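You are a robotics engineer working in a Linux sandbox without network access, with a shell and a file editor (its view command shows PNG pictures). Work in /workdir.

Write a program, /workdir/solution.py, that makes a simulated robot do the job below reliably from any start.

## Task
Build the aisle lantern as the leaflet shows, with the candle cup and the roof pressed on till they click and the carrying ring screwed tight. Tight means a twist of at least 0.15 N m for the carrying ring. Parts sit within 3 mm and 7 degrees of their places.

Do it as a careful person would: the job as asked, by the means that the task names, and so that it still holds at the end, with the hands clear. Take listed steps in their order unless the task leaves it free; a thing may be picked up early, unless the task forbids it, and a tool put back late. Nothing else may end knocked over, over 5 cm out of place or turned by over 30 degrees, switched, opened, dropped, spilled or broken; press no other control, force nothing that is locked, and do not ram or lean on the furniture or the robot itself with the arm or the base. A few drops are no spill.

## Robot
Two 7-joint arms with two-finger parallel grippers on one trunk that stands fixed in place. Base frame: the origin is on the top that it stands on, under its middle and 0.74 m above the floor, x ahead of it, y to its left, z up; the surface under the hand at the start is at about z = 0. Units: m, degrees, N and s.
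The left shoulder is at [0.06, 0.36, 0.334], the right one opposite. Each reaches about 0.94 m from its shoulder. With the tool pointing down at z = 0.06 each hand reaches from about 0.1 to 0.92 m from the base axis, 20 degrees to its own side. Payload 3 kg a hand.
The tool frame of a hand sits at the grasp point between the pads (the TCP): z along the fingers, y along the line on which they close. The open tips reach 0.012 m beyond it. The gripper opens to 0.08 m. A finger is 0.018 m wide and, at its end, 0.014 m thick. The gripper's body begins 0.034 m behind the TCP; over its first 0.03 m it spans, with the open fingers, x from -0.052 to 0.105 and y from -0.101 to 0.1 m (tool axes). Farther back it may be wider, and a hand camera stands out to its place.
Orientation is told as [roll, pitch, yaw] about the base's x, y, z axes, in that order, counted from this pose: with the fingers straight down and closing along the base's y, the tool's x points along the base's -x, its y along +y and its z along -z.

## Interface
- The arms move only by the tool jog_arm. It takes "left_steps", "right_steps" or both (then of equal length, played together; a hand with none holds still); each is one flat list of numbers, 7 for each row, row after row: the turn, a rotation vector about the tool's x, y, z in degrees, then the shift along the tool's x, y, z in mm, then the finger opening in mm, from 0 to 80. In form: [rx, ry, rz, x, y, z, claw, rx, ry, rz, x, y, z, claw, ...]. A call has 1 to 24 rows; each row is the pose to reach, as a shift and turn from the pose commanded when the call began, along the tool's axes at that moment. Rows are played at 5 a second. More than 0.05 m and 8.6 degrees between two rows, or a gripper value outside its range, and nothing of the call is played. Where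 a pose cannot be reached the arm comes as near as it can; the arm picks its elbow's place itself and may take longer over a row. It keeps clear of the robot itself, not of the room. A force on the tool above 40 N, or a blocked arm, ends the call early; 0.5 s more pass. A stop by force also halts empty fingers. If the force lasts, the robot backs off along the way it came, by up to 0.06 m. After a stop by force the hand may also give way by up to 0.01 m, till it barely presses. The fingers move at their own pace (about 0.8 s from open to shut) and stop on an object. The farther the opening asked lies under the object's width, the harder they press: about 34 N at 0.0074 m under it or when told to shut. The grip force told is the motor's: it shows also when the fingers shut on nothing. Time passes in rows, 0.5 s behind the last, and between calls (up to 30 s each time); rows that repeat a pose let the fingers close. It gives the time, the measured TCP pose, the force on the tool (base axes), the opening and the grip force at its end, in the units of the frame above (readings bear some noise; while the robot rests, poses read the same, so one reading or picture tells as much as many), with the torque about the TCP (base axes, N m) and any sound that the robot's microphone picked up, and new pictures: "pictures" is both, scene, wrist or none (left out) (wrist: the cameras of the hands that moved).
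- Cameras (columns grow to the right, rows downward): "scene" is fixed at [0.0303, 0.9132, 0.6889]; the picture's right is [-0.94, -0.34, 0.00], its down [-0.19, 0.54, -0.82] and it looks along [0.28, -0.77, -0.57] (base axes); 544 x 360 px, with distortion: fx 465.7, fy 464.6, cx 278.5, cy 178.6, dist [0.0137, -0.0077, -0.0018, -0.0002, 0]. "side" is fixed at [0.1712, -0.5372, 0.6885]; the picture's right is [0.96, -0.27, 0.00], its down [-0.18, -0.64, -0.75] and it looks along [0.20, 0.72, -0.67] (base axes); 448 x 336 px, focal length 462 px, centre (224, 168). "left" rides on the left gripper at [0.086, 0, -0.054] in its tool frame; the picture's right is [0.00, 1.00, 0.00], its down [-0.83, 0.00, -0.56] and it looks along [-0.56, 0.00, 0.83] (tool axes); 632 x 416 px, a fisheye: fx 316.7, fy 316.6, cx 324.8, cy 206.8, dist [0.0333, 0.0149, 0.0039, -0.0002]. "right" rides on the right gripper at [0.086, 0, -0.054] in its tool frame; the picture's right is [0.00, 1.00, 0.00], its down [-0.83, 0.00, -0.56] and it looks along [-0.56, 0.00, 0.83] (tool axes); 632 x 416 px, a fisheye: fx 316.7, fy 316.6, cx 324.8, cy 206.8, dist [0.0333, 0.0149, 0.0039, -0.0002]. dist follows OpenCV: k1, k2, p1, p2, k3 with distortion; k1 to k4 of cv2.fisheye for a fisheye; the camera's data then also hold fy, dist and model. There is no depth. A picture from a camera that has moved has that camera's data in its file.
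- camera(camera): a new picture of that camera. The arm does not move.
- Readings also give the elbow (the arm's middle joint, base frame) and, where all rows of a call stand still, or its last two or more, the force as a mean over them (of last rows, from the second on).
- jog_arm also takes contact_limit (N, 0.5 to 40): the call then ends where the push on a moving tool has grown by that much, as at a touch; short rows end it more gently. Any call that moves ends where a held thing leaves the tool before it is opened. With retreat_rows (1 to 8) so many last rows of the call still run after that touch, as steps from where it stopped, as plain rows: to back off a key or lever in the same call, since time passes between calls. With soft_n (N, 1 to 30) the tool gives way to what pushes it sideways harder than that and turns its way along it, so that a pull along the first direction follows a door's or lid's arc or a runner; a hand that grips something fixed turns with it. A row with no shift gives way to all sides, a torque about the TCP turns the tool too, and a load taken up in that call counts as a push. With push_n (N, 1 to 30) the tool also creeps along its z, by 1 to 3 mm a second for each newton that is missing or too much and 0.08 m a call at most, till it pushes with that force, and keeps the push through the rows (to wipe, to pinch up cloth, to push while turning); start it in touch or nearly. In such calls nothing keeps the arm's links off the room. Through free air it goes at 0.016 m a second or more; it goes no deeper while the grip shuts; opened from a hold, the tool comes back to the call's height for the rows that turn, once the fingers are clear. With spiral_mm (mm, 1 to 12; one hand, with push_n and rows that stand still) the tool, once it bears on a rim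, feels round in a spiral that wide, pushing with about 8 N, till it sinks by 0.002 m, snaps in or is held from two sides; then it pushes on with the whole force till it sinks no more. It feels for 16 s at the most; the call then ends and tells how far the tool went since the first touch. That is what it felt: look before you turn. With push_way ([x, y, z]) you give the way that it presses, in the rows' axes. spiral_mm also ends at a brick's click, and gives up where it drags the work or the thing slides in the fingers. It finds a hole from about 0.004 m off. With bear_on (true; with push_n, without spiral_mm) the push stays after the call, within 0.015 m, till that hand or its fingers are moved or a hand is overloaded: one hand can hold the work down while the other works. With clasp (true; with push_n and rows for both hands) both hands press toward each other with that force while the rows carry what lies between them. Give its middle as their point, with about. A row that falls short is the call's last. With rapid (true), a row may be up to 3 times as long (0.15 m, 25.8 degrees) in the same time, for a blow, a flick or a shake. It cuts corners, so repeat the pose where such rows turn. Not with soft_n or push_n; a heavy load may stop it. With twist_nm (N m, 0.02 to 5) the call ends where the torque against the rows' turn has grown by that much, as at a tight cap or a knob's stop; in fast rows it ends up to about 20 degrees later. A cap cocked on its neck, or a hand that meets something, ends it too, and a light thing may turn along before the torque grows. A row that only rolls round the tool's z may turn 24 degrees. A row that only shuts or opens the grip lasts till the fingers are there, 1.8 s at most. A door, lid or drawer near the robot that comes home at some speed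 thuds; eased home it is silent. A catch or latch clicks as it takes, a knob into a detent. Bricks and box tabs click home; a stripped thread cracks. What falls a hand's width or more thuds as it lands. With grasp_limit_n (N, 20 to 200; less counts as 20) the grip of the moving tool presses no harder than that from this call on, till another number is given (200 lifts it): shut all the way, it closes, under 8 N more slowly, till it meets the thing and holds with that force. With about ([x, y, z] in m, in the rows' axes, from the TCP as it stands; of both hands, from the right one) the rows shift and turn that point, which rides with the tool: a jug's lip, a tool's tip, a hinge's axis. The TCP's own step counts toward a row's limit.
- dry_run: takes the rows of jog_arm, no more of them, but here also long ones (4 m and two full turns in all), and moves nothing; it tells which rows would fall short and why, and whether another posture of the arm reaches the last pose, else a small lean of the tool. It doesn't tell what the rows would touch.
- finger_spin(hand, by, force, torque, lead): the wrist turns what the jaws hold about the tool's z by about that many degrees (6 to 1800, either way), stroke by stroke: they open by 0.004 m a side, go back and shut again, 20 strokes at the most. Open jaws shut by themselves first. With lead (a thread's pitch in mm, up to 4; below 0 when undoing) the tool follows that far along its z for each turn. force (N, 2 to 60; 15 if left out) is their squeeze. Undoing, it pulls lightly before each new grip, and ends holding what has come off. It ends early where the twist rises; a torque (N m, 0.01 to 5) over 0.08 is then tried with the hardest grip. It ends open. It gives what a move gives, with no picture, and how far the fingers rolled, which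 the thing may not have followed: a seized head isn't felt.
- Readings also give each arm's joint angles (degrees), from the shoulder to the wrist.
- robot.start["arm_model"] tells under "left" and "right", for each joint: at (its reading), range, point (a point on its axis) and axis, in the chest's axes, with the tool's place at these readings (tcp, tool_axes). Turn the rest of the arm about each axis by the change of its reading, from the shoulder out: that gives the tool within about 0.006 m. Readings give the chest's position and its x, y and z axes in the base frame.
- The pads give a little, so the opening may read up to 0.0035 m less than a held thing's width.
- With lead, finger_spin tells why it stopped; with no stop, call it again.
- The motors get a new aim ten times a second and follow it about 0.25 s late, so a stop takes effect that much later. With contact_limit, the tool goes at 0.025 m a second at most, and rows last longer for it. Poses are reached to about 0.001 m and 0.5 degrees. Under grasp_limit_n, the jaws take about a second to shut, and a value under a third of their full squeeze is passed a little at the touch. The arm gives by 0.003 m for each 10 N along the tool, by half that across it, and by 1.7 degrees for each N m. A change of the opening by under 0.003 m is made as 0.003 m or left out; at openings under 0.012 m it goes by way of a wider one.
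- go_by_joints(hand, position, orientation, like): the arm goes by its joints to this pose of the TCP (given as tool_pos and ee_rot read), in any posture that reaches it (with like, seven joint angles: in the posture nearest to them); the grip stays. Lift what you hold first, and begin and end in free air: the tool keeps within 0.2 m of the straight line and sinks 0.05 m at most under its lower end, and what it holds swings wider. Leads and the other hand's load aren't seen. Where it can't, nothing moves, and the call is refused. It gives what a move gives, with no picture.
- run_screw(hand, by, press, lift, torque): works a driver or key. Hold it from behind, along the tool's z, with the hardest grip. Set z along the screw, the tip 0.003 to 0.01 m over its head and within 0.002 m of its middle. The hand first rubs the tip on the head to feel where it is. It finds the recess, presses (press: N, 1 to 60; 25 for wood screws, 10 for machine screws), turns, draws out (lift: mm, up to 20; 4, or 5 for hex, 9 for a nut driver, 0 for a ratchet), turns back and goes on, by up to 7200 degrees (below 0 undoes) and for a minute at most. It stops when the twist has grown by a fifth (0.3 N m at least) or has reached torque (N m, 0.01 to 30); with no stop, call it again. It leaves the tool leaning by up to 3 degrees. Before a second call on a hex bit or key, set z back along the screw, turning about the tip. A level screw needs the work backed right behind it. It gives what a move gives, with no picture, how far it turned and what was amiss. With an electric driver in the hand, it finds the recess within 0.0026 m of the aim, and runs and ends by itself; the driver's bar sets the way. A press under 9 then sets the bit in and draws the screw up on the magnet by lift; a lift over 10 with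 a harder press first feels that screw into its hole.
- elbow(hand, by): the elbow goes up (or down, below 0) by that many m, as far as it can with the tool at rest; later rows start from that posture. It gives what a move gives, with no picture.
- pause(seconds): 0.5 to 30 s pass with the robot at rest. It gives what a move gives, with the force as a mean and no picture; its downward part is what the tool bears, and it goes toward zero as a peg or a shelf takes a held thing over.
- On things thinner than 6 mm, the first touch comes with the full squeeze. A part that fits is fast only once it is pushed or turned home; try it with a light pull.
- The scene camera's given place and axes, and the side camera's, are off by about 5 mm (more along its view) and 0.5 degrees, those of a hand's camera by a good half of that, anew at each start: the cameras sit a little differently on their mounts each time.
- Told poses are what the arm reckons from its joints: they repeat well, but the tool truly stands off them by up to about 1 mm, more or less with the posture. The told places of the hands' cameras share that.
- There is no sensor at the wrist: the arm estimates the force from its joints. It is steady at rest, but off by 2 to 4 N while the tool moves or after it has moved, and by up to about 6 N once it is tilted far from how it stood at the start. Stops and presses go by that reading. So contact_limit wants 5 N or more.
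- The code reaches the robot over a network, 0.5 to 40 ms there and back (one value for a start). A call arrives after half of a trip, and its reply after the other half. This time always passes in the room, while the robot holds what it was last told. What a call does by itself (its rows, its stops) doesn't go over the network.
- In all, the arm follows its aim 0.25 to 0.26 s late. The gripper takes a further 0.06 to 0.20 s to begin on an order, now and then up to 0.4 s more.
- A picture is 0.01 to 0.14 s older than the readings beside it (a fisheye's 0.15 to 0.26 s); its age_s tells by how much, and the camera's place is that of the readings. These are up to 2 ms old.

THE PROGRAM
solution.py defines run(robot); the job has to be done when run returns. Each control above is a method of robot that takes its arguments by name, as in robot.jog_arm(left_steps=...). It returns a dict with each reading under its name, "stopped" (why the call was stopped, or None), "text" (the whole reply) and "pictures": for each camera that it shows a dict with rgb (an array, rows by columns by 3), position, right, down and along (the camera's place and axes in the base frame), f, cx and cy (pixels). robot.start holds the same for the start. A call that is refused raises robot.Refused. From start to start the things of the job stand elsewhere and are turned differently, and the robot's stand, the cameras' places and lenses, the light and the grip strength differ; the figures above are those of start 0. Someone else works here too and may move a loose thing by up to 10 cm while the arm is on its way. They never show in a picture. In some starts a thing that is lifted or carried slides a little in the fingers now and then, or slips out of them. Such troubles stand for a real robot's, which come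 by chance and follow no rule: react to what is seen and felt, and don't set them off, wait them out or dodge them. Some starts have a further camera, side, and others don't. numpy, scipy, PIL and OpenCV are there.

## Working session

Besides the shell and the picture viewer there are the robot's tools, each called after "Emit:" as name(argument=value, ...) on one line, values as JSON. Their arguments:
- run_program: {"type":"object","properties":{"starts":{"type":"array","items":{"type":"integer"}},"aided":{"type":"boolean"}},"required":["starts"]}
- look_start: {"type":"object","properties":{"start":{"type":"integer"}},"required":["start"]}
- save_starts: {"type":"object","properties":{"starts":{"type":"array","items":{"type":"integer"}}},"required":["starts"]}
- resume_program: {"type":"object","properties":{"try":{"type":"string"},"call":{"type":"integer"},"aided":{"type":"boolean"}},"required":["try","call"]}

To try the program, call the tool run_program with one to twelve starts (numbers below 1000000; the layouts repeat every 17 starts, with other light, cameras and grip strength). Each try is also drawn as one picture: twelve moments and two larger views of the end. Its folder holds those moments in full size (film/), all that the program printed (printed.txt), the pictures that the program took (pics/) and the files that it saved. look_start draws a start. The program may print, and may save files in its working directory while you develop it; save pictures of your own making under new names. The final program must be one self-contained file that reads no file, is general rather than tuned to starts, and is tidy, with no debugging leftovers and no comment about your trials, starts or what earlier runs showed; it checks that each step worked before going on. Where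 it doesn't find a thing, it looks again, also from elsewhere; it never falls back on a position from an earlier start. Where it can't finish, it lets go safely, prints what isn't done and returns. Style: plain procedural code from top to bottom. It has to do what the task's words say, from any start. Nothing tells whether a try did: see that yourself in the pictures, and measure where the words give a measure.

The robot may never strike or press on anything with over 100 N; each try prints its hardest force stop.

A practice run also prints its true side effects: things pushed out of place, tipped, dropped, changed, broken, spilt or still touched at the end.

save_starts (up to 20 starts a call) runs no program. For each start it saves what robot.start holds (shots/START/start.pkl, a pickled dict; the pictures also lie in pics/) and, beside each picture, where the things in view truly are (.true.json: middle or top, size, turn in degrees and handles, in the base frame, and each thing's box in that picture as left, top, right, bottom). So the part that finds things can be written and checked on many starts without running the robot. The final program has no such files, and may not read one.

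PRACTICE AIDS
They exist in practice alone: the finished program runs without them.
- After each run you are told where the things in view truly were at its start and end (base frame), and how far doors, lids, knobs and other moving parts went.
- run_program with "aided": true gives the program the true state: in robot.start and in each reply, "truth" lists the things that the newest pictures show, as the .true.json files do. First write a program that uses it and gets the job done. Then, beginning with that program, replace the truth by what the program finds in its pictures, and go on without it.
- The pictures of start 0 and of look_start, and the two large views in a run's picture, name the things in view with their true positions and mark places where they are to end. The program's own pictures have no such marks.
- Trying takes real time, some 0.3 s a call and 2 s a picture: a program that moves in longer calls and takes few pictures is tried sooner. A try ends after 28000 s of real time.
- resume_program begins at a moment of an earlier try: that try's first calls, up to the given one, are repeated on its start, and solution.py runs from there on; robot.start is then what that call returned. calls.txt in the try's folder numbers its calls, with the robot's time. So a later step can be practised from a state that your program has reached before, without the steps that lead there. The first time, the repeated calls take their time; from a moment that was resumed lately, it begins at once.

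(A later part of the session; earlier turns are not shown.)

```bash
cd /workdir; cat src/p3_vision.py
```

```text
# ---------------------------------------------------------------- pictures


def read_view(picture):
    """A picture with its camera's pose and lens."""
    camera = shift(*picture["position"])
    axes = np.column_stack([picture["right"], picture["down"], picture["along"]])
    camera[:3, :3] = Rotation.from_matrix(axes).as_matrix()
    rgb = cv2.GaussianBlur(picture["rgb"][:, :, :3].astype(np.float32) / 255, (0, 0), 0.7)
    return SimpleNamespace(
        camera=camera, lab=cv2.cvtColor(rgb, cv2.COLOR_RGB2Lab), centre=np.array([picture["cx"], picture["cy"]]),
        focal=np.array([picture["f"], picture.get("fy", picture["f"])]), fisheye=picture.get("model") == "fisheye",
        dist=np.array(picture.get("dist", np.zeros(5)), float))


def fisheye_radius(view, angle):
    k, square = view.dist, angle * angle
    return angle * (1 + square * (k[0] + square * (k[1] + square * (k[2] + square * k[3]))))


def pixels_of(view, points):
    """Where points of the base frame appear in a picture."""
    x, y, z = np.moveaxis((points - view.camera[:3, 3]) @ view.camera[:3, :3], -1, 0)
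    off = np.hypot(x, y) + 1e-12
    if view.fisheye:
        radius = fisheye_radius(view, np.minimum(np.arctan2(off, z), 1.6))
    else:
        slope = np.minimum(off / np.maximum(z, 1e-6), 1.5)
        radius = slope * (1 + slope ** 2 * (view.dist[0] + slope ** 2 * view.dist[1]))
    return np.stack([x, y], axis=-1) * (radius / off)[..., None] * view.focal + view.centre


def inside(view, pixels, margin=2):
    height, width = view.lab.shape[:2]
    return np.all((pixels >= margin) & (pixels <= [width - 1 - margin, height - 1 - margin]), axis=-1)


def sampled(image, pixels):
    """The image's values at pixels of any array shape."""
    flat = pixels.reshape(-1, 2).astype(np.float32)
    padded = np.pad(flat, ((0, 1024 - len(flat) % 1024), (0, 0))).reshape(-1, 1024, 2)
    values = cv2.remap(image, padded, None, cv2.INTER_LINEAR, borderMode=cv2.BORDER_REPLICATE)
    return values.reshape(-1, *image.shape[2:])[:len(flat)].reshape(*pixels.shape[:-1], *image.shape[2:])


def table_colour(lab):
    hue = np.degrees(np.arctan2(lab[..., 2], lab[..., 1]))
    return (np.hypot(lab[..., 1], lab[..., 2]) > 0.22 * (lab[..., 0] + 16)) & (hue > -15) & (hue < 36)


def find_table(views):
    """The edges (normal, -offset) of the table top, and the plane (normal, offset) of the wall over its far edge."""
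    ground = np.dstack(np.meshgrid(np.arange(-0.3, 1.2, 0.005), np.arange(-1, 1.2, 0.005), [0.0]))
    seen = np.zeros(ground.shape[:2], bool)
    for view in views:
        pixels = pixels_of(view, ground)
        steep = np.linalg.norm(ground - view.camera[:3, 3], axis=2) < 3 * view.camera[2, 3]
        seen |= ndimage.binary_opening(table_colour(sampled(view.lab, pixels)) & inside(view, pixels) & steep,
                                       iterations=3)
    labels = ndimage.label(seen)[0]
    table = ground[labels == np.argmax(np.bincount(labels[seen]))]
    normals = np.array([turn("z", angle)[:3, 0] for angle in np.arange(-65, 30, 0.5)])
    offsets = np.percentile(table @ normals.T, 99.8, axis=0)
    best = np.argmax(np.sum(table @ normals.T > offsets - 0.02, axis=0))
    return ConvexHull(table[:, :2]).equations, np.r_[normals[best], offsets[best] + 0.003]


# ---------------------------------------------------------------- finding things by colour


def ramp(values, low, high):
    return np.clip((values - low) / (high - low), 0, 1)


def table_behind(view, table, blockers):
    """A mask of the pixels of a fisheye picture that have the table behind them and no blocker in front."""
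    height, width = view.lab.shape[:2]
    flat = (np.dstack(np.meshgrid(np.arange(1.5, width, 4), np.arange(1.5, height, 4))) - view.centre) / view.focal
    angles = np.linspace(0, 1.6, 100)
    angle = np.interp(np.linalg.norm(flat, axis=2), fisheye_radius(view, angles), angles)[..., None]
    rays = np.dstack([unit(flat) * np.sin(angle), np.cos(angle)]).reshape(-1, 3) @ view.camera[:3, :3].T
    ground = view.camera[:3, 3] + rays * view.camera[2, 3] / np.maximum(-rays[:, 2:], 1e-3)
    mask = np.all(ground[:, :2] @ table[:, :2].T + table[:, 2] < 0, axis=1) & unhidden(view, ground, blockers)
    mask = cv2.resize(np.float32(mask.reshape(flat.shape[:2])), (width, height))
    return np.pad(mask[1:-1, 1:-1], 1)


def colour_maps(view, counts):
    """For each colour a picture of two channels: how much a pixel has that colour, and how much it counts."""
    light, red, yellow = np.moveaxis(view.lab, 2, 0)
    chroma, hue = np.hypot(red, yellow) / (light + 16), np.degrees(np.arctan2(yellow, red))
    bare = table_colour(view.lab)
    paler = (light + 16) / (np.median(light[bare]) + 16 if bare.any() else 60)
    yellowish, glare = ramp(hue, 36, 50), ramp(light, 85, 93) * ramp(chroma, 0.3, 0.16)
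    maps = {"white": (ramp(chroma - 0.1 * yellowish, 0.2, 0.12) * ramp(light, 25, 40), counts),
            "yellow": (yellowish * ramp(hue, 125, 110) * ramp(chroma, 0.16, 0.3), counts * (1 - 0.9 * glare)),
            "pink": (ramp(paler, 1, 1.4) * ramp(red - 0.8 * np.abs(yellow), -2, 2), counts)}
    return {colour: np.float32(np.dstack([values * weights, weights])) for colour, (values, weights) in maps.items()}


def colour_shares(views, form, poses, count, gap):
    """For each pose, how much of the thing's colour lies on its faces, and how much that far beyond its outline."""
    # An upright face of the candle has the colour of the table, so only those that look up tell where it is.
    telling = (form.colour != "pink") | (form.faces[:, 3:] @ poses[0, 2, :3] > 0.6)
    faces, edges = form.faces[telling][:count], form.outline[:count]
    halo = edges[:, :3] + gap * unit(edges[:, 6:9] + edges[:, 9:])
    sums = np.tile([0.02, 0.06], (2, len(poses), 1))
    for view in views:
        rays = view.camera[:3, 3] - poses[:, :3, 3]
        near = (unit(rays)[:, 2] > 0.5) & inside(view, pixels_of(view, poses[:, :3, 3]), -100)
        if not near.any():
            continue
        eyes = np.einsum("na,nab->nb", rays[near], poses[near, :3, :3])
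        front, first, second = (eyes @ rows[:, k:k + 3].T > np.sum(rows[:, :3] * rows[:, k:k + 3], axis=1)
                                for rows, k in ((faces, 3), (edges, 6), (edges, 9)))
        for total, points, shown in zip(sums, (faces[:, :3], halo), (front, first != second)):
            placed = points @ poses[near, :3, :3].transpose(0, 2, 1) + poses[near, None, :3, 3]
            values = np.einsum("nk,nkc->nc", shown, sampled(view.maps[form.colour], pixels_of(view, placed)))
            total[near] += values / (shown.sum(axis=1)[:, None] + 0.1) * unit(rays[near])[:, 2:] ** 4
    return sums[:, :, 0] / sums[:, :, 1]


def likeness(views, form, poses, count=300, gap=0.005):
    return np.subtract(*colour_shares(views, form, poses, count, gap))


def search(views, form, rests, middle, reach, taken):
    """The three likeliest poses of a thing that lies as in one of the rests, but moved to within reach of the
    middle. It is not sought near the taken points."""
    size = min(extent for extent in (form.high - form.low)[:2] if extent > 0.01)
    spacing = max(size / 8, 0.007)
    centre = (form.low + form.high) / 2
    places = grid_of(middle, reach, spacing)
    places = places[cKDTree(taken[:, :2]).query(places)[0] > size / 3]
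    turns = np.array([shift(*-carried(rest, centre)[:2]) @ rest for rest in rests])
    poses = np.repeat(turns[None], len(places), axis=0)
    poses[:, :, :2, 3] += places[:, None]
    poses = poses[np.argsort(-colour_shares(views, form, poses[:, 0], 16, spacing)[0])[:800]].reshape(-1, 4, 4)
    for samples in (32, 200):
        poses = poses[np.argsort(-likeness(views, form, poses, samples, spacing))[:400]]
    found = []
    while len(poses) and len(found) < 3:
        best = poses[0]
        poses = poses[np.linalg.norm(poses[:, :2, 3] - best[:2, 3], axis=1) > 0.6 * size]
        for step in (spacing / 2, spacing / 4, 0.002, 0.001):
            pivot = shift(*carried(best, centre))
            nearby = np.array([pivot @ shift(x, y) @ turn("z", angle) @ inverse(pivot) @ best
                               for x, y in itertools.product((-step, 0, step), repeat=2)
                               for angle in ([0, -700 * step, 700 * step] if len(rests) > 1 else [0])])
            best = nearby[np.argmax(likeness(views, form, nearby, gap=max(1.5 * step, 0.005)))]
        found.append(best)
    return found


def grid_of(middle, reach, step):
    offsets = [np.arange(-half, half + step / 2, step) for half in np.broadcast_to(reach, 2)]
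    return np.dstack(np.meshgrid(*offsets)).reshape(-1, 2) + middle


# ---------------------------------------------------------------- fitting shapes to edges

CHANNEL_WEIGHTS = np.array([1, 1.5, 1.5], np.float32)


def unhidden(view, points, blockers):
    """Which points the camera sees past the blockers, each a (shape, pose)."""
    free = np.ones(len(points), bool)
    for form, pose in blockers:
        if len(form.quads) == 0:
            continue
        back = inverse(pose)
        eye = carried(back, view.camera[:3, 3])
        rays = carried(back, points) - eye
        middle = (form.low + form.high) / 2 - eye
        close = np.linalg.norm(np.cross(unit(rays), middle), axis=1) < np.linalg.norm(form.high - form.low) / 2
        depths = np.sum((form.quads[:, 0] - eye) * form.normals, axis=1)
        front = depths < 0
        if not (close.any() and front.any()):
            continue
        quads = form.quads[front] - eye
        hit = rays[close] @ form.normals[front].T < depths[front] - 1e-4
        for corner in range(4):
            hit &= rays[close] @ np.cross(quads[:, corner], quads[:, corner - 1]).T >= -1e-14
        free[close] &= ~hit.any(axis=1)
    return free


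def seen_edges(view, form, pose, blockers=(), most=600):
    """Indices of the edge samples that show in the view."""
    rays = form.edges[:, :3] - carried(inverse(pose), view.camera[:3, 3])
    first, second = (np.sum(rays * form.edges[:, k:k + 3], axis=1) < 0 for k in (6, 9))
    sharp = np.sum(form.edges[:, 6:9] * form.edges[:, 9:], axis=1) < 0.83
    across = np.abs(np.sum(unit(rays) * form.edges[:, 3:6], axis=1)) < 0.97
    index = np.flatnonzero(((first != second) | (first & sharp)) & across)
    index = index[np.unique(np.linspace(0, len(index) - 1, min(most, len(index))).astype(int))]
    points = carried(pose, form.edges[index, :3])
    return index[inside(view, pixels_of(view, points), 4) & unhidden(view, points, [(form, pose), *blockers])]


def edge_pixels(view, edges, pose):
    """The pixels of edge samples, and the directions across the edges there."""
    pixels = pixels_of(view, carried(pose, edges[:, :3]))
    along = unit(pixels_of(view, carried(pose, edges[:, :3] + 1e-4 * edges[:, 3:6])) - pixels)
    return pixels, along[:, ::-1] * [1, -1]


def edge_offsets(view, pixels, across, reach):
    """How far across from each pixel the likeliest edge lies, and how clear it is (0 to 1)."""
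    steps = np.arange(-np.ceil(reach) - 1, np.ceil(reach) + 1.1, 0.5)
    along = across[:, ::-1] * [1, -1]
    places = pixels[:, None] + steps[:, None] * across[:, None]
    profile = sum(sampled(view.lab, places + side * along[:, None]) for side in (-1, 0, 1)) / 3 * CHANNEL_WEIGHTS
    slope = np.linalg.norm(profile[:, 2:] - profile[:, :-2], axis=2)
    before, here, after = slope[:, :-2], slope[:, 1:-1], slope[:, 2:]
    clear = here ** 2 / (here ** 2 + 9)
    merit = ((here >= before) & (here > after)) * np.sqrt(here) * clear * np.exp(-(steps[2:-2] / reach) ** 2 * 2)
    best = np.arange(len(pixels)), np.argmax(merit, axis=1)
    fraction = (before - after)[best] / np.minimum((before - 2 * here + after)[best], -1e-6) / 2
    return steps[2:-2][best[1]] + np.clip(fraction, -0.5, 0.5) / 2, clear[best] * (merit[best] > 0)


def pixel_pull(view, points, across):
    """How many pixels across its edge each point moves per metre along each base axis."""
    here = pixels_of(view, points)
    return np.column_stack([np.sum((pixels_of(view, points + 1e-5 * axis) - here) * across, axis=1)
                            for axis in np.eye(3)]) / 1e-5


def fit(view, form, pose, about, spread, blockers=(), reaches=(6, 4, 3, 2, 2, 2)):
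    """Moves a shape until its edges lie on those in the picture. Spread tells how far it may shift along and
    turn (radians) round the axes of the pose `about`. Returns the pose and the share of edges that match."""
    rest = inverse(about) @ pose
    step = np.zeros(6)
    match = 0.0
    for reach in reaches:
        frame = nudged(about, step)
        edges = form.edges[seen_edges(view, form, frame @ rest, blockers)]
        if len(edges) < 12:
            return pose, 0.0
        pixels, across = edge_pixels(view, edges, frame @ rest)
        offsets, clear = edge_offsets(view, pixels, across, reach)
        pull = pixel_pull(view, carried(frame @ rest, edges[:, :3]), across) @ frame[:3, :3]
        effect = np.hstack([pull, np.cross(carried(rest, edges[:, :3]), pull)])
        change = np.zeros(6)
        for _ in range(4):
            weights = clear / (1 + ((offsets - effect @ change) / (0.3 * reach)) ** 2) ** 2
            change = np.linalg.solve(effect.T * weights @ effect + np.diag(1 / np.square(spread)),
                                     effect.T * weights @ offsets - step / np.square(spread))
        step += change
        match = np.mean(clear * np.exp(-((offsets - effect @ change) / 1.2) ** 2)) * min(1, len(edges) / 40)
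    return nudged(about, step) @ rest, match


def best_fit(view, form, guesses, about, spread, blockers):
    """The pose and match of the best fit from several first guesses."""
    return max((fit(view, form, guess, about, spread, blockers) for guess in guesses), key=lambda result: result[1])


def fit_on_table(view, form, pose, blockers, may_turn=True):
    """Fits a thing that rests on something level: it may only shift, and turn round the vertical."""
    about = shift(*carried(pose, (form.low + form.high) / 2))
    reach = np.clip(0.004 * view.focal[0] / distance(about, view.camera), 3, 9)
    spread = (0.01, 0.01, 1e-6, 1e-6, 1e-6, 0.2 if may_turn else 1e-6)
    return fit(view, form, pose, about, spread, blockers, (reach, reach, 4, 3, 2, 2))


def mount_by_fingers(view, width):
    """Where the camera truly sits on the hand, from where the finger pads show in its picture."""
    marks = finger_marks(width)
    slopes = np.sqrt(np.hypot(*np.gradient(view.lab[:, :, 0])))
    offsets = np.array([(x, y, z) for x, y in grid_of(np.zeros(2), 0.008, 0.0008) for z in np.arange(-0.02, 0.021, 0.0016)])
    points = carried(view.tool, marks.edges[::3, :3]) + (offsets @ view.camera[:3, :3].T)[:, None]
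    scores = sampled(ndimage.gaussian_filter(slopes, 1), pixels_of(view, points)).mean(axis=1)
    guesses = [shift(*view.camera[:3, :3] @ offset) @ view.tool for offset in offsets[np.argsort(-scores)[:5]]]
    tool, match = best_fit(view, marks, guesses, view.camera, [0.01] * 3 + [0.005] * 3, ())
    return inverse(tool) @ view.camera, match


def tilt_of_camera(views, things):
    """The small turn about the fingers that makes one hand's views agree on where the things stand."""
    sightings = []
    for view, name in itertools.product(views, ("frame", "roof", "hood", "cup", "candle")):
        if name in things and unit(view.camera[:3, 3] - things[name][:3, 3])[2] > 0.7:
            form = shape_of(name)
            pose, match = fit_on_table(view, form, things[name], view.blockers)
            if match > 0.45:
                sightings.append((name, view, carried(pose, (form.low + form.high) / 2)))

    def scatter(angles):
        places = {}
        for name, view, point in sightings:
            change = nudged(view.tool, np.r_[0, 0, 0, angles]) @ inverse(view.tool)
            eye, aim = carried(change, np.array([view.camera[:3, 3], point]))
            places.setdefault(name, []).append(eye + (aim - eye) * (point[2] - eye[2]) / (aim[2] - eye[2]))
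        return np.concatenate([angles / [16, 16, 2]] + [np.ravel(group - np.mean(group, axis=0)) for group in places.values()])

    return nudged(np.eye(4), np.r_[0, 0, 0, least_squares(scatter, np.zeros(3), loss="cauchy", f_scale=0.001, gtol=1e-14).x])
```

```bash
cd /workdir; cat src/p4_arms.py
```

```text
# ---------------------------------------------------------------- the arms and the room around them

# Boxes in the tool frame (mm): body, its thicker back, rear box, camera, flange and the knob on it.
HAND_BOXES = np.array([(-23, 23, -102, 102, -70, -34), (-32, 32, -102, 102, -126, -70), (-52, -23, -18, 18, -79, -41),
                       (23, 105, -16, 16, -92, -38), (-44, 44, -44, 44, -160, -100),
                       (-72, -20, -72, 72, -160, -100)]) / 1000
# Balls (x, y, z, radius) round the mast between the arms, and the room behind it that the robot keeps out of.
MAST = np.array([(0, 0, 0.02, 0.052), (0.033, 0, 0.09, 0.04), (-0.06, 0, 0.09, 0.04)]
                + [(-0.01, 0, z, 0.028) for z in np.arange(0.06, 1.2, 0.025)]
                + [(-0.06, 0, z, 0.035) for z in np.arange(0.3, 0.8, 0.04)])


def read_arm(start, hand):
    """The arm's joints in the base frame, and balls (link, place, radius) that cover its links."""
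    model = start["arm_model"][hand]
    chest, axes = np.array(start["chest position"]), np.array(start["chest axes"])
    points, directions = np.array(model["point"]) @ axes + chest, unit(np.array(model["axis"]) @ axes)
    tool = np.eye(4)
    tool[:3, :3] = Rotation.from_matrix((np.array(model["tool_axes"]) @ axes).T).as_matrix()
    tool[:3, 3] = np.array(model["tcp"]) @ axes + chest
    shoulder, upper, elbow, wrist = points[1], points[2], points[3], points[5]
    forearm = directions[4] * np.sign(directions[4] @ (wrist - elbow))
    bulge = directions[5] * np.sign(directions[0, 2])  # One arm is the mirror image of the other.
    balls = [(0, (*shoulder[:2], z), 0.075) for z in (0.02, 0.08, 0.14, 0.2, 0.26)]
    balls += [(0, (*shoulder[:2], 0), 0.1)]
    balls += [(1, shoulder + side * 0.06 * directions[1], 0.072) for side in (-1, 0, 1)]
    balls += [(2, shoulder + part * (upper - shoulder), 0.068) for part in (0.25, 0.5, 0.75)]
    balls += [(3, elbow + side * 0.05 * directions[3], 0.066) for side in (-1, 1)]
    balls += [(4, wrist - back * forearm, 0.062) for back in (0.36, 0.29, 0.22)]
    balls += [(5, wrist - back * forearm + out * bulge, radius)
              for back, out, radius in ((0.15, 0.06, 0.045), (0.08, 0.075, 0.045), (0, 0.075, 0.056), (0, 0, 0.056))]
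    balls += [(6, carried(tool, np.array([0, 0, -back])), 0.052) for back in (0.18, 0.24)]
    balls += [(7, carried(tool, np.array(place)), radius) for place, radius in (
        ((0, 0, -0.11), 0.065), ((0, 0.065, -0.08), 0.055), ((0, -0.065, -0.08), 0.055), ((0.075, 0, -0.065), 0.04),
        ((0, 0.025, -0.015), 0.035), ((0, -0.025, -0.015), 0.035))]
    links, places, radii = (np.array(column) for column in zip(*balls))
    low, high = np.array(model["range"], float).T
    high[3] -= 4  # With the elbow folded all the way, the forearm meets the shoulder.
    return SimpleNamespace(at=np.array(model["at"]), low=low, high=high, points=points, axes=directions, tool=tool,
                           links=links, places=places, radii=radii)


def link_motions(arm, postures):
    """How each link has moved from where the arm's model shows it: postures x 8 x 4 x 4."""
    turns = np.radians(postures - arm.at)[:, :, None] * arm.axes
    steps = np.tile(np.eye(4), (len(postures), 8, 1, 1))
    steps[:, 1:, :3, :3] = Rotation.from_rotvec(turns.reshape(-1, 3)).as_matrix().reshape(-1, 7, 3, 3)
    steps[:, 1:, :3, 3] = arm.points - np.einsum("njab,jb->nja", steps[:, 1:, :3, :3], arm.points)
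    for link in range(2, 8):
        steps[:, link] = steps[:, link - 1] @ steps[:, link]
    return steps


def tool_poses(arm, postures):
    return link_motions(arm, postures)[:, 7] @ arm.tool


def ball_places(arm, motions):
    motions = motions[:, arm.links]
    return np.einsum("nkab,kb->nka", motions[..., :3, :3], arm.places) + motions[..., :3, 3]


def solve(arm, poses, postures):
    """Postures that reach the poses, found from the given ones, and whether they do."""
    for _ in range(40):
        motions = link_motions(arm, postures)
        tools = motions[:, 7] @ arm.tool
        spin = Rotation.from_matrix(poses[:, :3, :3] @ tools[:, :3, :3].transpose(0, 2, 1)).as_rotvec()
        error = np.hstack([poses[:, :3, 3] - tools[:, :3, 3], 0.3 * spin])
        size = np.linalg.norm(error, axis=1)
        if size.max() < 1e-4:
            break
        axes = np.einsum("njab,jb->nja", motions[:, :7, :3, :3], arm.axes)
        points = np.einsum("njab,jb->nja", motions[:, :7, :3, :3], arm.points) + motions[:, :7, :3, 3]
        effect = np.dstack([np.cross(axes, tools[:, None, :3, 3] - points), 0.3 * axes])
        error *= np.minimum(1, 0.1 / (size + 1e-9))[:, None]
        free = np.ones(postures.shape + (1,))
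        for _ in range(2):
            gain = np.linalg.solve((effect * free).transpose(0, 2, 1) @ effect + 4e-4 * np.eye(6), error[:, :, None])
            wanted = postures + np.degrees(effect * free @ gain)[:, :, 0]
            free[(wanted < arm.low + 3) | (wanted > arm.high - 3)] = 1e-3
        postures = np.clip(wanted, arm.low + 3, arm.high - 3)
    return postures, size < 1e-3


def plain_postures(arm, poses, swing=0):
    """Rough postures for the poses: the elbow up or swung aside, the wrist not flipped."""
    wrists = poses[:, :3, 3] - 0.21 * poses[:, :3, 2] - arm.points[1]
    side = np.sign(arm.axes[0, 2])
    far = np.clip((np.hypot(wrists[:, 0], wrists[:, 1]) - 0.3) / 0.45, 0, 1)[:, None]
    postures = (1 - far) * np.array([0, 0, 0, 155, 0, 25, 0]) + far * np.array([0, 50, 0, 65, 0, 65, 0])
    postures[:, 0] = side * (heading(wrists.T) - swing)
    postures[:, 2] = side * swing
    rest = tool_poses(arm, postures)[:, :3, :3].transpose(0, 2, 1) @ poses[:, :3, :3]
    roll = np.degrees(np.arctan2(rest[:, 1, 0] - rest[:, 0, 1], rest[:, 0, 0] + rest[:, 1, 1]))
    middle = (arm.low[6] + arm.high[6]) / 2
    postures[:, 6] = (roll * np.sign(arm.axes[6] @ arm.tool[:3, 2]) - middle + 180) % 360 - 180 + middle
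    return np.clip(postures, arm.low + 3, arm.high - 3)


def strain(arm, postures):
    """Grows as joints come near their limits, the elbow straightens or swings aside, or the wrist twists."""
    room = np.minimum(postures - arm.low, arm.high - postures)
    return (np.sum(np.maximum(0, 1 - room / [20, 20, 20, 14, 20, 20, 25]) ** 2, axis=-1)
            + np.maximum(0, (48 - postures[..., 3]) / 20) ** 2 + (postures[..., 4] / 120) ** 2
            + np.prod(np.sin(np.radians(postures[..., 1:3])), axis=-1) ** 2)


def tool_of(job, hand):
    return shift(*job.now[hand + "_tool_pos"]) @ turn("xyz", job.now[hand + "_ee_rot"]) @ DOWN


def posture_of(job, hand):
    return np.array(job.now[hand + "_joint angles"])


def load_box(load):
    """The box in the tool frame that a held thing fills."""
    points = carried(load.in_tool, shape_of(load.name).shell)
    return np.column_stack([points.min(axis=0), points.max(axis=0)]).ravel()


def surroundings(job, hand, skip=(), other_posture=None):
    """Points on the things, and balls (x, y, z, radius) for the mast and the other arm. Without a posture for that
    arm, only the part counts that it cannot turn away."""
    held = [load.name for load in job.held.values()]
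    shells = [carried(pose, shape_of(name).shell) for name, pose in job.things.items()
              if name not in held and name not in skip]
    other = job.arms[OTHER[hand]]
    posture = posture_of(job, OTHER[hand]) if other_posture is None else other_posture
    balls = np.column_stack([ball_places(other, link_motions(other, posture[None]))[0], other.radii + 0.02])
    if other_posture is None:
        balls = balls[np.linalg.norm(balls[:, :2] - other.points[0, :2], axis=1) < 0.02]
        balls = balls[balls[:, 2] < other.points[1, 2] + 0.01]
    return cKDTree(np.vstack([np.empty((0, 3)), *shells]), balanced_tree=False), np.vstack([MAST, balls])


def clearance(job, hand, postures, around, opening=0.08, load=None):
    """For each posture, the least gap between the arm, with what it holds, and everything else; 5 cm at the most."""
    arm, (things, robot) = job.arms[hand], around
    half = opening / 2
    fingers = [(-0.01, 0.01, side * half, side * (half + width), back, front) for side in (-1, 1)
               for width, back, front in ((0.015, -0.007, 0.012), (0.021, -0.015, -0.007), (0.028, -0.034, -0.015))]
    boxes = np.vstack([HAND_BOXES, fingers] + ([] if load is None else [load])).reshape(-1, 3, 2)
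    middles, halves = boxes.mean(axis=2), np.abs(np.diff(boxes, axis=2)[:, :, 0]) / 2
    corners = (middles[:, None] + halves[:, None] * list(itertools.product((-1, 1), repeat=3))).reshape(-1, 3)
    low, high = corners.min(axis=0) - 0.05, corners.max(axis=0) + 0.05
    motions = link_motions(arm, postures)
    outer, inner, wrist = (arm.links >= 3) & (arm.links <= 6), arm.links <= 2, arm.links == 6
    gaps = []
    for tool, balls in zip(motions[:, 7] @ arm.tool, ball_places(arm, motions)):
        own, placed = np.column_stack([balls[inner], arm.radii[inner]]), carried(tool, corners)
        room = np.min([things.query(balls[outer], distance_upper_bound=0.12)[0], balls[outer, 2],
                       np.min(cdist(balls[outer], robot[:, :3]) - robot[:, 3], axis=1),
                       job.wall[3] - balls[outer] @ job.wall[:3]], axis=0)
        points, solid = (things.data - tool[:3, 3]) @ tool[:3, :3], np.vstack([robot, own])
        points = points[np.all((points > low) & (points < high), axis=1)]
        local = np.vstack([(solid[:, :3] - tool[:3, 3]) @ tool[:3, :3], points])
        beyond = np.maximum(np.abs(local[:, None] - middles) - halves, 0)
        apart = np.sqrt(np.einsum("pba,pba->pb", beyond, beyond).min(axis=1)) - np.r_[solid[:, 3], np.zeros(len(points))]
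        gaps.append(min(0.05, apart.min(), np.min(room - arm.radii[outer]), np.min(placed[:8 * len(HAND_BOXES), 2]),
                        np.min(job.wall[3] - placed @ job.wall[:3]),
                        np.min(cdist(balls[wrist], own[:, :3]) - own[:, 3] - arm.radii[wrist, None])))
    return np.array(gaps)


# ---------------------------------------------------------------- moving


def jog(job, hand, rows, **options):
    """Plays rows of (step, opening), with steps as difference() gives them. Returns False if it was stopped."""
    flat = [float(value) for step, opening in rows
            for value in (*np.degrees(step[3:]), *(step[:3] * 1000), opening * 1000)]
    job.now = job.robot.jog_arm(**{hand + "_steps": flat}, **options)
    job.opening[hand] = rows[-1][1]
    job.aim[hand] = nudged(job.aim[hand], rows[-1][0])
    if job.now["stopped"] or "push_n" in options or not arrived(job, hand, job.aim[hand]):
        job.aim[hand] = tool_of(job, hand)
    take_note(job)
    return not job.now["stopped"]


def arrived(job, hand, pose):
    error = difference(tool_of(job, hand), pose)
    return np.linalg.norm(error[:3]) < 0.003 and np.linalg.norm(error[3:]) < 0.02


def lose(job, name, how):
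    """Breaks off the step so that a thing is sought anew."""
    if name in job.rack:
        job.rack.remove(name)
    job.fallen = name
    raise Trouble(f"the {name} {how}")


def take_note(job):
    """Notes whether a snap fit was heard to shut or to pop open. Raises Trouble if a hand has lost its load."""
    for sound in re.findall("snap|click|pop", " ".join(re.findall("heard:.*", job.now["text"]))):
        job.clicked, job.popped = sound != "pop", sound == "pop"
    if "left the tool" in (job.now["stopped"] or ""):
        job.now = {**job.robot.pause(seconds=1.5), "stopped": job.now["stopped"]}
    for hand, load in list(job.held.items()):
        if job.now[hand + "_grip_width"] < min(0.004, load.width / 2):
            del job.held[hand]
            job.things[load.name] = tool_of(job, hand) @ load.in_tool
            lose(job, load.name, "slipped out of the fingers")


def pass_through(job, hand, poses, **options):
    """Takes the tool through some poses, a row for each. Returns False if it was stopped on the way."""
    return jog(job, hand, [(difference(job.aim[hand], pose), job.opening[hand]) for pose in poses], **options)


def move(job, hand, pose, speed=0.2, **options):
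    """Takes the tool to a pose in a straight line. Returns False if it was stopped on the way."""
    first = job.aim[hand]
    step = difference(first, pose)
    count = int(max(np.linalg.norm(step[:3]) * 5 / speed, np.degrees(np.linalg.norm(step[3:])) / 7)) + 1
    poses = [nudged(first, step * part) for part in np.minimum(np.arange(1, count + 2) / count, 1)]
    for start in range(0, len(poses), 24):
        rows = poses[start:start + 24]
        if not pass_through(job, hand, rows, **options) or distance(job.aim[hand], rows[-1]) > 0.008:
            return False
    return True


def move_freely(job, hand, pose, speed=0.2):
    """A straight move through free air that has to arrive."""
    if not any(move(job, hand, pose, speed) and arrived(job, hand, pose) for _ in range(2)):
        raise Trouble(f"the {hand} hand fell short of its aim")


def rise(job, hand, height):
    """Takes the tool straight up to that height, if it is lower."""
    tool = job.aim[hand]
    if tool[2, 3] < height - 0.003:
        move(job, hand, shift(z=height - tool[2, 3]) @ tool, 0.1)


def set_opening(job, hand, opening, **options):
    jog(job, hand, [(np.zeros(6), opening)], **options)


def swing(job, hand, posture, pose=None):
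    """Goes by the joints to a posture, in stretches short enough to keep near the straight line, and in still
    shorter ones if the robot refuses those."""
    arm = job.arms[hand]
    first = posture_of(job, hand)
    done, count = 0, int(np.max(np.abs(posture - first) / [45, 45, 60, 60, 90, 90, 360])) + 1
    while done < count:
        like = first + (posture - first) * (done + 1) / count
        aim = pose if done + 1 == count and pose is not None else tool_poses(arm, like[None])[0]
        angles = Rotation.from_matrix((aim @ DOWN)[:3, :3]).as_euler("xyz", degrees=True)
        try:
            job.now = job.robot.go_by_joints(hand=hand, position=aim[:3, 3].tolist(), orientation=angles.tolist(),
                                             like=like.tolist())
        except job.robot.Refused as refusal:
            if np.max(np.abs(posture - first)) < 15 * count:
                raise NoWay(f"the {hand} arm has no way there: {refusal}") from None
            done, count = 2 * done, 2 * count
            continue
        done += 1
        job.aim[hand] = aim if arrived(job, hand, aim) else tool_of(job, hand)
        take_note(job)
        if job.now["stopped"]:
            raise Trouble(f"the {hand} arm was stopped on its way")


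def way_out(arm, posture, gaps_at):
    """Yields postures that lead from a narrow place forward and up into the open, in small steps."""
    for steps in np.random.default_rng(0).normal(size=(25, 60, 7)) * [3, 3, 4, 3, 5, 5, 5]:
        if gaps_at(posture[None])[0] > 0.035:
            return
        postures = np.clip(posture + steps, arm.low + 3, arm.high - 3)
        progress = tool_poses(arm, postures)[:, :3, 3] @ (1, 0, 0.5)
        posture = postures[np.argmax(np.minimum(gaps_at(postures), 0.025) + 0.15 * progress)]
        yield posture


def find_way(job, hand, goal):
    """Postures to pass through so that the arm keeps clear of everything, or None."""
    arm = job.arms[hand]
    ends = np.array([posture_of(job, hand), goal])
    around = surroundings(job, hand, other_posture=posture_of(job, OTHER[hand]))
    load = load_box(job.held[hand]) if hand in job.held else None
    gaps_at = partial(clearance, job, hand, around=around, opening=job.now[hand + "_grip_width"], load=load)
    retreats = [shift(ahead, 0, up) for ahead, up in ((0, 0.06), (0, 0.14), (0, 0.24), (0.07, 0.02), (0.16, 0.1))]
    withdrawn = np.array([retreat @ pose for retreat in retreats for pose in tool_poses(arm, ends)])
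    above, reached = solve(arm, withdrawn, np.tile(ends, (len(retreats), 1)))
    folded = [np.r_[end[0] + end[2], bend, 0, elbow, 0, wrist, end[6]] for end in (*ends, ends.mean(axis=0))
              for bend, elbow, wrist in ((-25, 135, 70), (-30, 110, 100), (-20, 70, 130))]
    stops = np.vstack([ends, above[reached], folded])
    scatter = np.random.default_rng(0).normal(size=(6, *stops.shape)) * [25, 10, 10, 15, 15, 20, 25]
    strays = np.clip(stops + scatter, arm.low + 5, arm.high - 5).reshape(-1, 7)
    stops = np.vstack([stops, strays[gaps_at(strays) > 0.02], *way_out(arm, ends[0], gaps_at), *way_out(arm, goal, gaps_at)])
    end_gaps = gaps_at(ends)
    costs = cdist(stops * [1, 1, 1, 0.8, 0.4, 0.4, 0.2], stops * [1, 1, 1, 0.8, 0.4, 0.4, 0.2]) + 15
    checked = np.zeros(costs.shape, bool)
    for trial in itertools.count():
        # Stretches are checked only once they lie on the cheapest way; a narrow gap makes them dearer.
        toward_goal = dijkstra(np.where(checked | (trial < 600), costs, np.inf), indices=1, return_predecessors=True)[1]
        if toward_goal[0] < 0:
            return None
        way = [0]
        while way[-1] != 1:
            way.append(toward_goal[way[-1]])
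        unchecked = [(a, b) for a, b in zip(way, way[1:]) if not checked[a, b]]
        if not unchecked:
            return stops[way[1:]]
        a, b = unchecked[trial % len(unchecked)]
        path = np.linspace(stops[a], stops[b], int(costs[a, b] / 3) + 2)
        travelled = cdist(tool_poses(arm, path)[:, :3, 3], tool_poses(arm, ends)[:, :3, 3])
        gaps = gaps_at(path)
        gap = np.min(gaps[gaps < np.min(end_gaps - 0.004 + 0.15 * travelled, axis=1)], initial=0.05)
        costs[a, b] = costs[b, a] = costs[a, b] + 4 / gap - 80 if gap > 0.01 else np.inf
        checked[a, b] = checked[b, a] = True


def follow(job, hand, posture, pose=None):
    """Takes the arm to a posture. One that it does not get to stays on the list of those to avoid."""
    job.failed[hand].append(posture)
    way = find_way(job, hand, posture)
    if way is None:
        raise NoWay(f"no clear way for the {hand} arm")
    for stop in way[:-1]:
        swing(job, hand, stop)
    swing(job, hand, way[-1], pose)
    job.failed[hand].pop()


def failures_near(job, hand, postures):
    """For each posture, how often the arm has failed in one like it; with the wrist rolled elsewhere, that counts half."""
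    return sum((np.abs(postures - failed)[:, :joints].max(axis=1) < 25) / 2 for failed in job.failed[hand] for joints in (6, 7))


def park(job, hand, others_postures):
    """Stands the arm up over its shoulder, turned so that it is clear of the other arm in those postures."""
    now = posture_of(job, hand)
    postures = np.array([(angle, -15, 0, 45, 0, 150, now[6]) for angle in range(-90, 91, 15)], float)
    gaps = clearance(job, hand, postures, surroundings(job, hand))
    for index, posture in enumerate(postures):
        around = surroundings(job, OTHER[hand], job.things, posture)
        gaps[index] = min(gaps[index], clearance(job, OTHER[hand], others_postures, around).min())
    effort = np.abs(postures[:, 0] - now[0]) / 20000 + 0.02 * failures_near(job, hand, postures)
    goal = postures[np.argmax(gaps - effort)]
    if np.max(np.abs(goal - now)) > 10:
        follow(job, hand, goal)


def travel(job, hand, pose, postures):
    """Takes the tool to a pose in the first of the postures, with the other arm clear of them all."""
    park(job, OTHER[hand], np.vstack([postures, posture_of(job, hand)]))
    follow(job, hand, postures[0], pose)


def postures_for(job, hand, poses):
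    """For each swing of the elbow and each pose, a posture that reaches it and its strain (infinite if none does)."""
    arm = job.arms[hand]
    swings = np.array([0, 50, -50] + [90, -90] * job.cramped)
    postures, reached = solve(arm, np.tile(poses, (len(swings), 1, 1)),
                              np.vstack([plain_postures(arm, poses, angle) for angle in swings]))
    costs = np.where(reached, strain(arm, postures), np.inf).reshape(len(swings), -1)
    return postures.reshape(len(swings), -1, 7), costs + np.abs(swings)[:, None] / 200


def easiest_postures(job, hand, poses):
    postures, costs = postures_for(job, hand, poses)
    best = np.argmin(costs, axis=0), np.arange(len(poses))
    return postures[best], costs[best]
```

```bash
cd /workdir; cat src/p5_world.py
```

```text
# ---------------------------------------------------------------- keeping track of the things

STATIONS = {"left": (0.36, 0.27, 0.36), "right": (0.33, -0.13, 0.36)}


def group_of(job, name):
    """The things that move along with this one."""
    return next((group for group in (job.lantern, job.rack) if name in group), [name])


def vacant(job, holder, places):
    """The poses of those places in the block or the frame in which no pane stands."""
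    panes = [job.things[name] for name in group_of(job, holder) if name in PANES]
    poses = [job.things[holder] @ place for place in places]
    return [pose for pose in poses if all(distance(pose, pane) > 0.03 for pane in panes)]


def relocate(job, name, pose):
    change = pose @ inverse(job.things[name])
    for member in group_of(job, name):
        job.things[member] = change @ job.things[member]


def standing(job, but=()):
    """The shapes and poses of the things that are not in a hand."""
    held = [load.name for load in job.held.values()]
    return [(shape_of(name), pose) for name, pose in job.things.items() if name not in held and name not in but]


def footprints(job, but):
    """Points of the table that other things and the robot stand on."""
    feet = [grid_of(arm.points[0, :2], 0.05, 0.02) for arm in job.arms.values()] + [grid_of(np.zeros(2), 0.03, 0.02)]
    return np.vstack(feet + [carried(pose, form.shell)[:, :2] for form, pose in standing(job, but)])


def measure_load(view, load):
    """Finds how a held thing sits between the fingers now; it may have slid or swung in them."""
    form = shape_of(load.name)
    spread = (0.002, 0.0004, 0.002, 0.01, 0.04, 0.01)
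    pose, match = fit(view, form, view.tool @ load.in_tool, view.tool, spread, view.blockers)
    if match < 0.45:
        for x, z, pitch in itertools.product((0, -0.004, 0.004), (0, 0.004, 0.008), (0, -3, 3, -7, 7)):
            guess = view.tool @ shift(x, 0, z) @ turn("y", pitch) @ load.in_tool
            other, other_match = fit(view, form, guess, view.tool, spread, view.blockers)
            if other_match > match + 0.03:
                pose, match = other, other_match
    if match > 0.2:
        load.in_tool = inverse(view.tool) @ pose
    return match


def measure_pane(view, load):
    """A held pane shows only its edge, so it is the two ends of that edge which tell how it sits."""
    pose = fit(view, SHAPES["pane"], view.tool @ load.in_tool, view.tool, (1e-6, 0.0005, 1e-6, 0.005, 1e-6, 0.005),
               view.blockers)[0]
    side = np.sign(pose[:3, 0] @ view.tool[:3, 0])
    ends = np.array([(0.0485, 0, 0), (0.0485, 0, 0.123), (0.0415, 0, 0.123)]) * [side, 1, 1]
    marks = pixels_of(view, carried(pose, ends))
    rows = np.arange(marks[:2, 1].min() - 40, marks[2, 1] + 40, 0.1)
    line = np.column_stack([np.polyval(np.polyfit(marks[:, 1], marks[:, 0], 1), rows), rows])
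    before, after = (sampled(view.lab, line + (0, offset)) for offset in (-1, 1))
    beyond = sampled(view.lab, line - (0, 3))
    pale = np.hypot(beyond[:, 1], beyond[:, 2]) < 0.2 * (beyond[:, 0] + 16)
    change = np.linalg.norm((after - before) * CHANNEL_WEIGHTS, axis=1)
    paired = np.minimum(change, 2 * np.interp(rows + marks[2, 1] - marks[1, 1], rows, ndimage.maximum_filter(change, 60)))
    merits = np.array([(after - before)[:, 1:] @ (0.5, 1) * pale, change + paired])
    merits *= np.exp(-((rows - marks[:2, 1:]) / 25) ** 2)
    found, clear = rows[np.argmax(merits, axis=1)], merits.max(axis=1) > 5
    clear[0] &= marks[0, 1] < marks[1, 1] - 15  # From a slanted hand, the head of the pane hides its foot.

    def moved(step):
        return shift(step[0], 0, step[1]) @ turn("y", step[2])

    def misfit(step):
        ends_seen = pixels_of(view, carried(view.tool @ moved(step) @ inverse(view.tool) @ pose, ends[:2]))
        return np.r_[(ends_seen[:, 1] - found) * clear * 2, step / (0.001, 0.001, 0.7)]

    load.in_tool = moved(least_squares(misfit, np.zeros(3), x_scale=(0.001, 0.001, 1)).x) @ inverse(view.tool) @ pose


def take_view(job, hand):
    """A picture from the camera of a hand at rest."""
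    job.now = job.robot.pause(seconds=0.5)
    take_note(job)
    view = read_view(job.robot.camera(camera=hand)["pictures"][hand])
    view.hand, view.tool = hand, tool_of(job, hand)
    view.camera = view.tool @ job.mounts[hand]
    view.blockers = [(hand_shape(job.now[hand + "_grip_width"]), view.tool)]
    if hand in job.held:
        load = job.held[hand]
        (measure_pane if kind_of(load.name) == "pane" else measure_load)(view, load)
        view.blockers.append((shape_of(load.name), view.tool @ load.in_tool))
    view.maps = colour_maps(view, table_behind(view, job.table, view.blockers))
    return view


def wick_shows(view, candle):
    """Up to 1 if the wick shows on a lying candle, down to -1 if it plainly does not, 0 if the view cannot tell."""
    wick = np.array([(0, 0, z) for z in np.arange(0.051, 0.0551, 0.001)])
    pixels, across = edge_pixels(view, np.hstack([wick, unit(wick)]), candle)
    seen = inside(view, pixels, 10) & unhidden(view, carried(candle, wick), view.blockers + [(SHAPES["candle"], candle)])
    scale = view.focal[0] / distance(candle, view.camera)
    steps = np.arange(-0.006, 0.0061, 0.0005) * scale
    redness = sampled(view.lab, pixels[:, None] + steps[:, None] * across[:, None]).mean(axis=0) @ (-0.3, 1, 0)
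    ridge = np.max(np.minimum(redness[:-12], redness[12:]) - redness[6:-6])
    return np.clip(ridge * 1000 / min(scale, 2500) - 1, -1, 1) * seen.mean() ** 2 * min(scale / 2000, 1)


def wick_up(views, candle, last):
    """The pose of a lying candle, turned end for end if its wick is at the other end."""
    return max(candle, candle @ shift(z=0.0492) @ turn("x", 180),
               key=lambda pose: sum(wick_shows(view, pose) for view in views) + 0.2 * pose[:3, 2] @ last[:3, 2])


def both_ways(pane):
    """The pose of a pane, and its pose if the other end is taken for its foot."""
    return pane, pane @ shift(z=0.123) @ turn("y", 180)


def identify(job, views, name, rests, middle, reach):
    """The pose at which the thing best explains colours and edges in the views, or None if it does so nowhere."""
    form, last = shape_of(name), job.things.get(name)
    group = group_of(job, name)
    if last is None:
        riders = [("pane", slot) for slot in SLOTS if name == "block"]
    else:
        riders = [(rider, inverse(last) @ job.things[rider]) for rider in group if rider != name]
    same_colour = [(rider, pose) for rider, pose in riders if shape_of(rider).colour == form.colour]
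    whole = joined([(name, np.eye(4))] + same_colour) if same_colour else GLASS if name in PANES else form
    but = group + ["block"] * (name in PANES)
    taken = footprints(job, but)
    guesses = [(0, guess) for turns in rests for guess in search(views, whole, turns, middle, reach, taken)]
    guesses += [(0, shift(*middle) @ turns[0]) for turns in rests if name in job.dropped and len(turns) == 1]
    best, best_score = None, 0
    for bonus, guess in ([] if last is None else [(0.05, last)]) + guesses:
        view = max(views, key=lambda view: likeness([view], whole, guess[None])[0] / distance(guess, view.camera))
        blockers = view.blockers + standing(job, but) + [(shape_of(rider), guess @ pose) for rider, pose in riders]
        pose, match = fit_on_table(view, form, guess, blockers, kind_of(name) in PERIODS or lies(guess))
        score = match + likeness(views, whole, pose[None])[0]
        if (score > 0.75 or bonus and match > 0.36) and score + bonus > best_score:
            best, best_score = pose, score + bonus
    return wick_up(views, best, last) if name == "candle" and best is not None and lean(best) > 85 else best


def rests_of(job, name):
    """The poses in which a thing may be met on the table, in lists of those that lean alike."""
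    headings = [turn("z", angle) for angle in range(0, 360, 30)]
    if name == "ring":
        return [[turned @ rest for rest in RING_RESTS for turned in headings]]
    if name in PANES:
        return [[turn("z", angle) @ shift(z=foot) @ FLAT @ turn("x", slope) for angle in range(0, 360, 10)]
                for foot, slope in ((0, 0), (0.0317, 0), (0.034, 16), (0.048, 23))]
    rests = [[turn("z", angle) for angle in range(0, PERIODS.get(name, 1), 15)]]
    if name in job.dropped:
        rests += [[turned @ shift(z=0.018 * np.sin(np.radians(tilt))) @ turn("y", tilt) for turned in headings]
                  for tilt in TIPPED.get(name, ())]
        rests += [[HEADSTANDS[name]]] if name in HEADSTANDS else []
    return rests


def locate(job, views, name, round_about=True):
    """Looks for a thing at the place where it was last, and round about. Returns whether it was found."""
    last = job.things[name]
    middle = carried(last, (shape_of(name).low + shape_of(name).high) / 2)[:2]
    rests = rests_of(job, name)
    if name in ("frame", "roof", "block"):
        rests = [[turn("z", angle) @ last for angle in (0, -12, 12, -24, 24, -36, 36)]]
    pose = identify(job, views, name, rests if round_about else [], middle, 0.12)
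    if pose is not None:
        relocate(job, name, pose)
    return pose is not None


def discover(job, views, name):
    """Looks for a thing all over the table. Returns whether it was found."""
    pose = identify(job, views, name, rests_of(job, name), (0.38, 0.05), (0.38, 0.6))
    if pose is not None:
        job.things[name] = pose
    return pose is not None


def look_round(job, hand, place):
    """Up to four views from a place over the table, with the wrist rolled on by a quarter turn each time."""
    arm = job.arms[hand]
    postures, costs = easiest_postures(job, hand, (shift(*place) @ DOWN)[None])
    postures = np.repeat(postures, 4, axis=0)
    postures[:, 6] = (arm.low[6] + arm.high[6]) / 2 + np.array([-135, -45, 45, 135])
    views = []
    for index in range(4 if np.isfinite(costs[0]) else 0):
        with suppress(NoWay):
            travel(job, hand, None, np.roll(postures, -index, axis=0))
            views.append(take_view(job, hand))
    return views


def set_mount(job, hand, mount, views):
    job.mounts[hand] = mount
    for view in views:
        view.camera = view.tool @ mount
        view.maps = colour_maps(view, table_behind(view, job.table, view.blockers))


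def first_survey(job):
    """Finds the table and every thing on it, and how the cameras sit on the hands."""
    views = {hand: look_round(job, hand, STATIONS[hand]) for hand in HANDS}
    if not all(views.values()):
        raise Trouble("the hands cannot get over the table")
    everything = views["left"] + views["right"]
    job.table, job.wall = find_table(everything)
    for hand in HANDS:
        mounts = [mount_by_fingers(view, job.now[hand + "_grip_width"]) for view in views[hand][:2]]
        set_mount(job, hand, max(mounts, key=lambda result: result[1])[0], views[hand])
    names = [name for name in SHAPES if name != "pane"]
    missing = [name for name in names if not discover(job, everything, name)]
    for hand in HANDS:
        set_mount(job, hand, tilt_of_camera(views[hand], job.things) @ job.mounts[hand], views[hand])
    for hand, place in (("right", (0.42, 0.1, 0.33)), ("left", (0.42, 0.4, 0.36)), ("right", (0.42, -0.32, 0.33))):
        if missing:
            everything += look_round(job, hand, place)
            missing = [name for name in missing if not discover(job, everything, name)]
    if set(missing) - {"leaflet"}:
        raise Trouble("cannot find the " + ", the ".join(missing))
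    job.rack += PANES
    job.things.update({pane: job.things["block"] @ slot for pane, slot in zip(PANES, SLOTS)})


def outlooks(job, name):
    """Yields more and more views: from over the place where a thing was last, then from all over the table."""
    places = grid_of((0.38, 0.05), (0.14, 0.36), 0.02)
    places = places[cdist(places, [arm.points[0, :2] for arm in job.arms.values()]).min(axis=1) > 0.31]
    nearest = places[np.argmin(np.linalg.norm(places - job.things[name][:2, 3], axis=1))]
    first, second = HANDS if nearest[1] > 0.05 else HANDS[::-1]
    views = []
    for hand, place in ((first, (*nearest, 0.33)), (second, STATIONS[second]), (first, STATIONS[first]),
                        ("right", (0.42, 0.1, 0.36))):
        views = views + look_round(job, hand, place)
        if views:
            yield views


def find_again(job, name):
    """Looks from several places for a thing that is not where it was."""
    for views in outlooks(job, name):
        if locate(job, views, name) or (len(views) > 4 and group_of(job, name) == [name] and discover(job, views, name)):
            return
    raise Trouble(f"cannot find the {name}")


def sight_pane(job, views, name, place, play):
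    """How well the views are explained by a pane that has slid along its foot by up to that much from a place and
    leans a little, and its pose with the slide measured."""
    form, others = SHAPES["pane"], standing(job, [name])
    guesses = np.array([place @ shift(slide) @ turn("x", tilt)
                        for slide in np.arange(-play, play + 0.001, 0.004) for tilt in range(-3, 4)])
    guess = guesses[np.argmax(likeness(views, form, guesses, gap=0.004))]
    sightings = [(0, difference(place, guess)[0], 100)]
    for view in views:
        pose, match = best_fit(view, form, [guess @ turn("x", tilt) for tilt in (0, -2, 2)], guess,
                               (0.004, 0.0005, 0.0005, 0.015, 0.005, 0.005), view.blockers + others)
        sightings.append((match + likeness([view], form, pose[None], gap=0.004)[0], difference(place, pose)[0],
                          len(seen_edges(view, form, guess, view.blockers + others))))
    sightings = np.array(sightings)
    score, slide = np.average(sightings[:, :2], axis=0, weights=sightings[:, 2])
    return score, place @ shift(slide)


def find_pane(job, name):
    """Finds a fallen pane in a free slot, leaning from there on its neighbour, in a free groove, or lying flat."""
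    for views in outlooks(job, name):
        if not locate(job, views, "block", round_about=False):
            locate(job, views, "block")
        slots = vacant(job, "block", SLOTS)
        slots += [slot @ shift(z=0.021) @ turn("x", -27 * side) for slot in slots for side in (-1, 1)
                  if any(distance(slot @ shift(0, 0.048 * side), job.things[pane]) < 0.02 for pane in job.rack[1:])]
        sightings = [(*sight_pane(job, views, name, slot, 0.036), job.rack) for slot in slots]
        sightings += [(*sight_pane(job, views, name, groove, 0), job.lantern) for groove in vacant(job, "frame", GROOVES)]
        score, pose, group = max(sightings, key=lambda sighting: sighting[0])
        if score < 0.75 and locate(job, views, name) and lies_flat(name, job.things[name]):
            return
        if score > 0.62:
            job.things[name] = pose
            group.append(name)
            return
    raise Trouble(f"cannot find the {name}")
```

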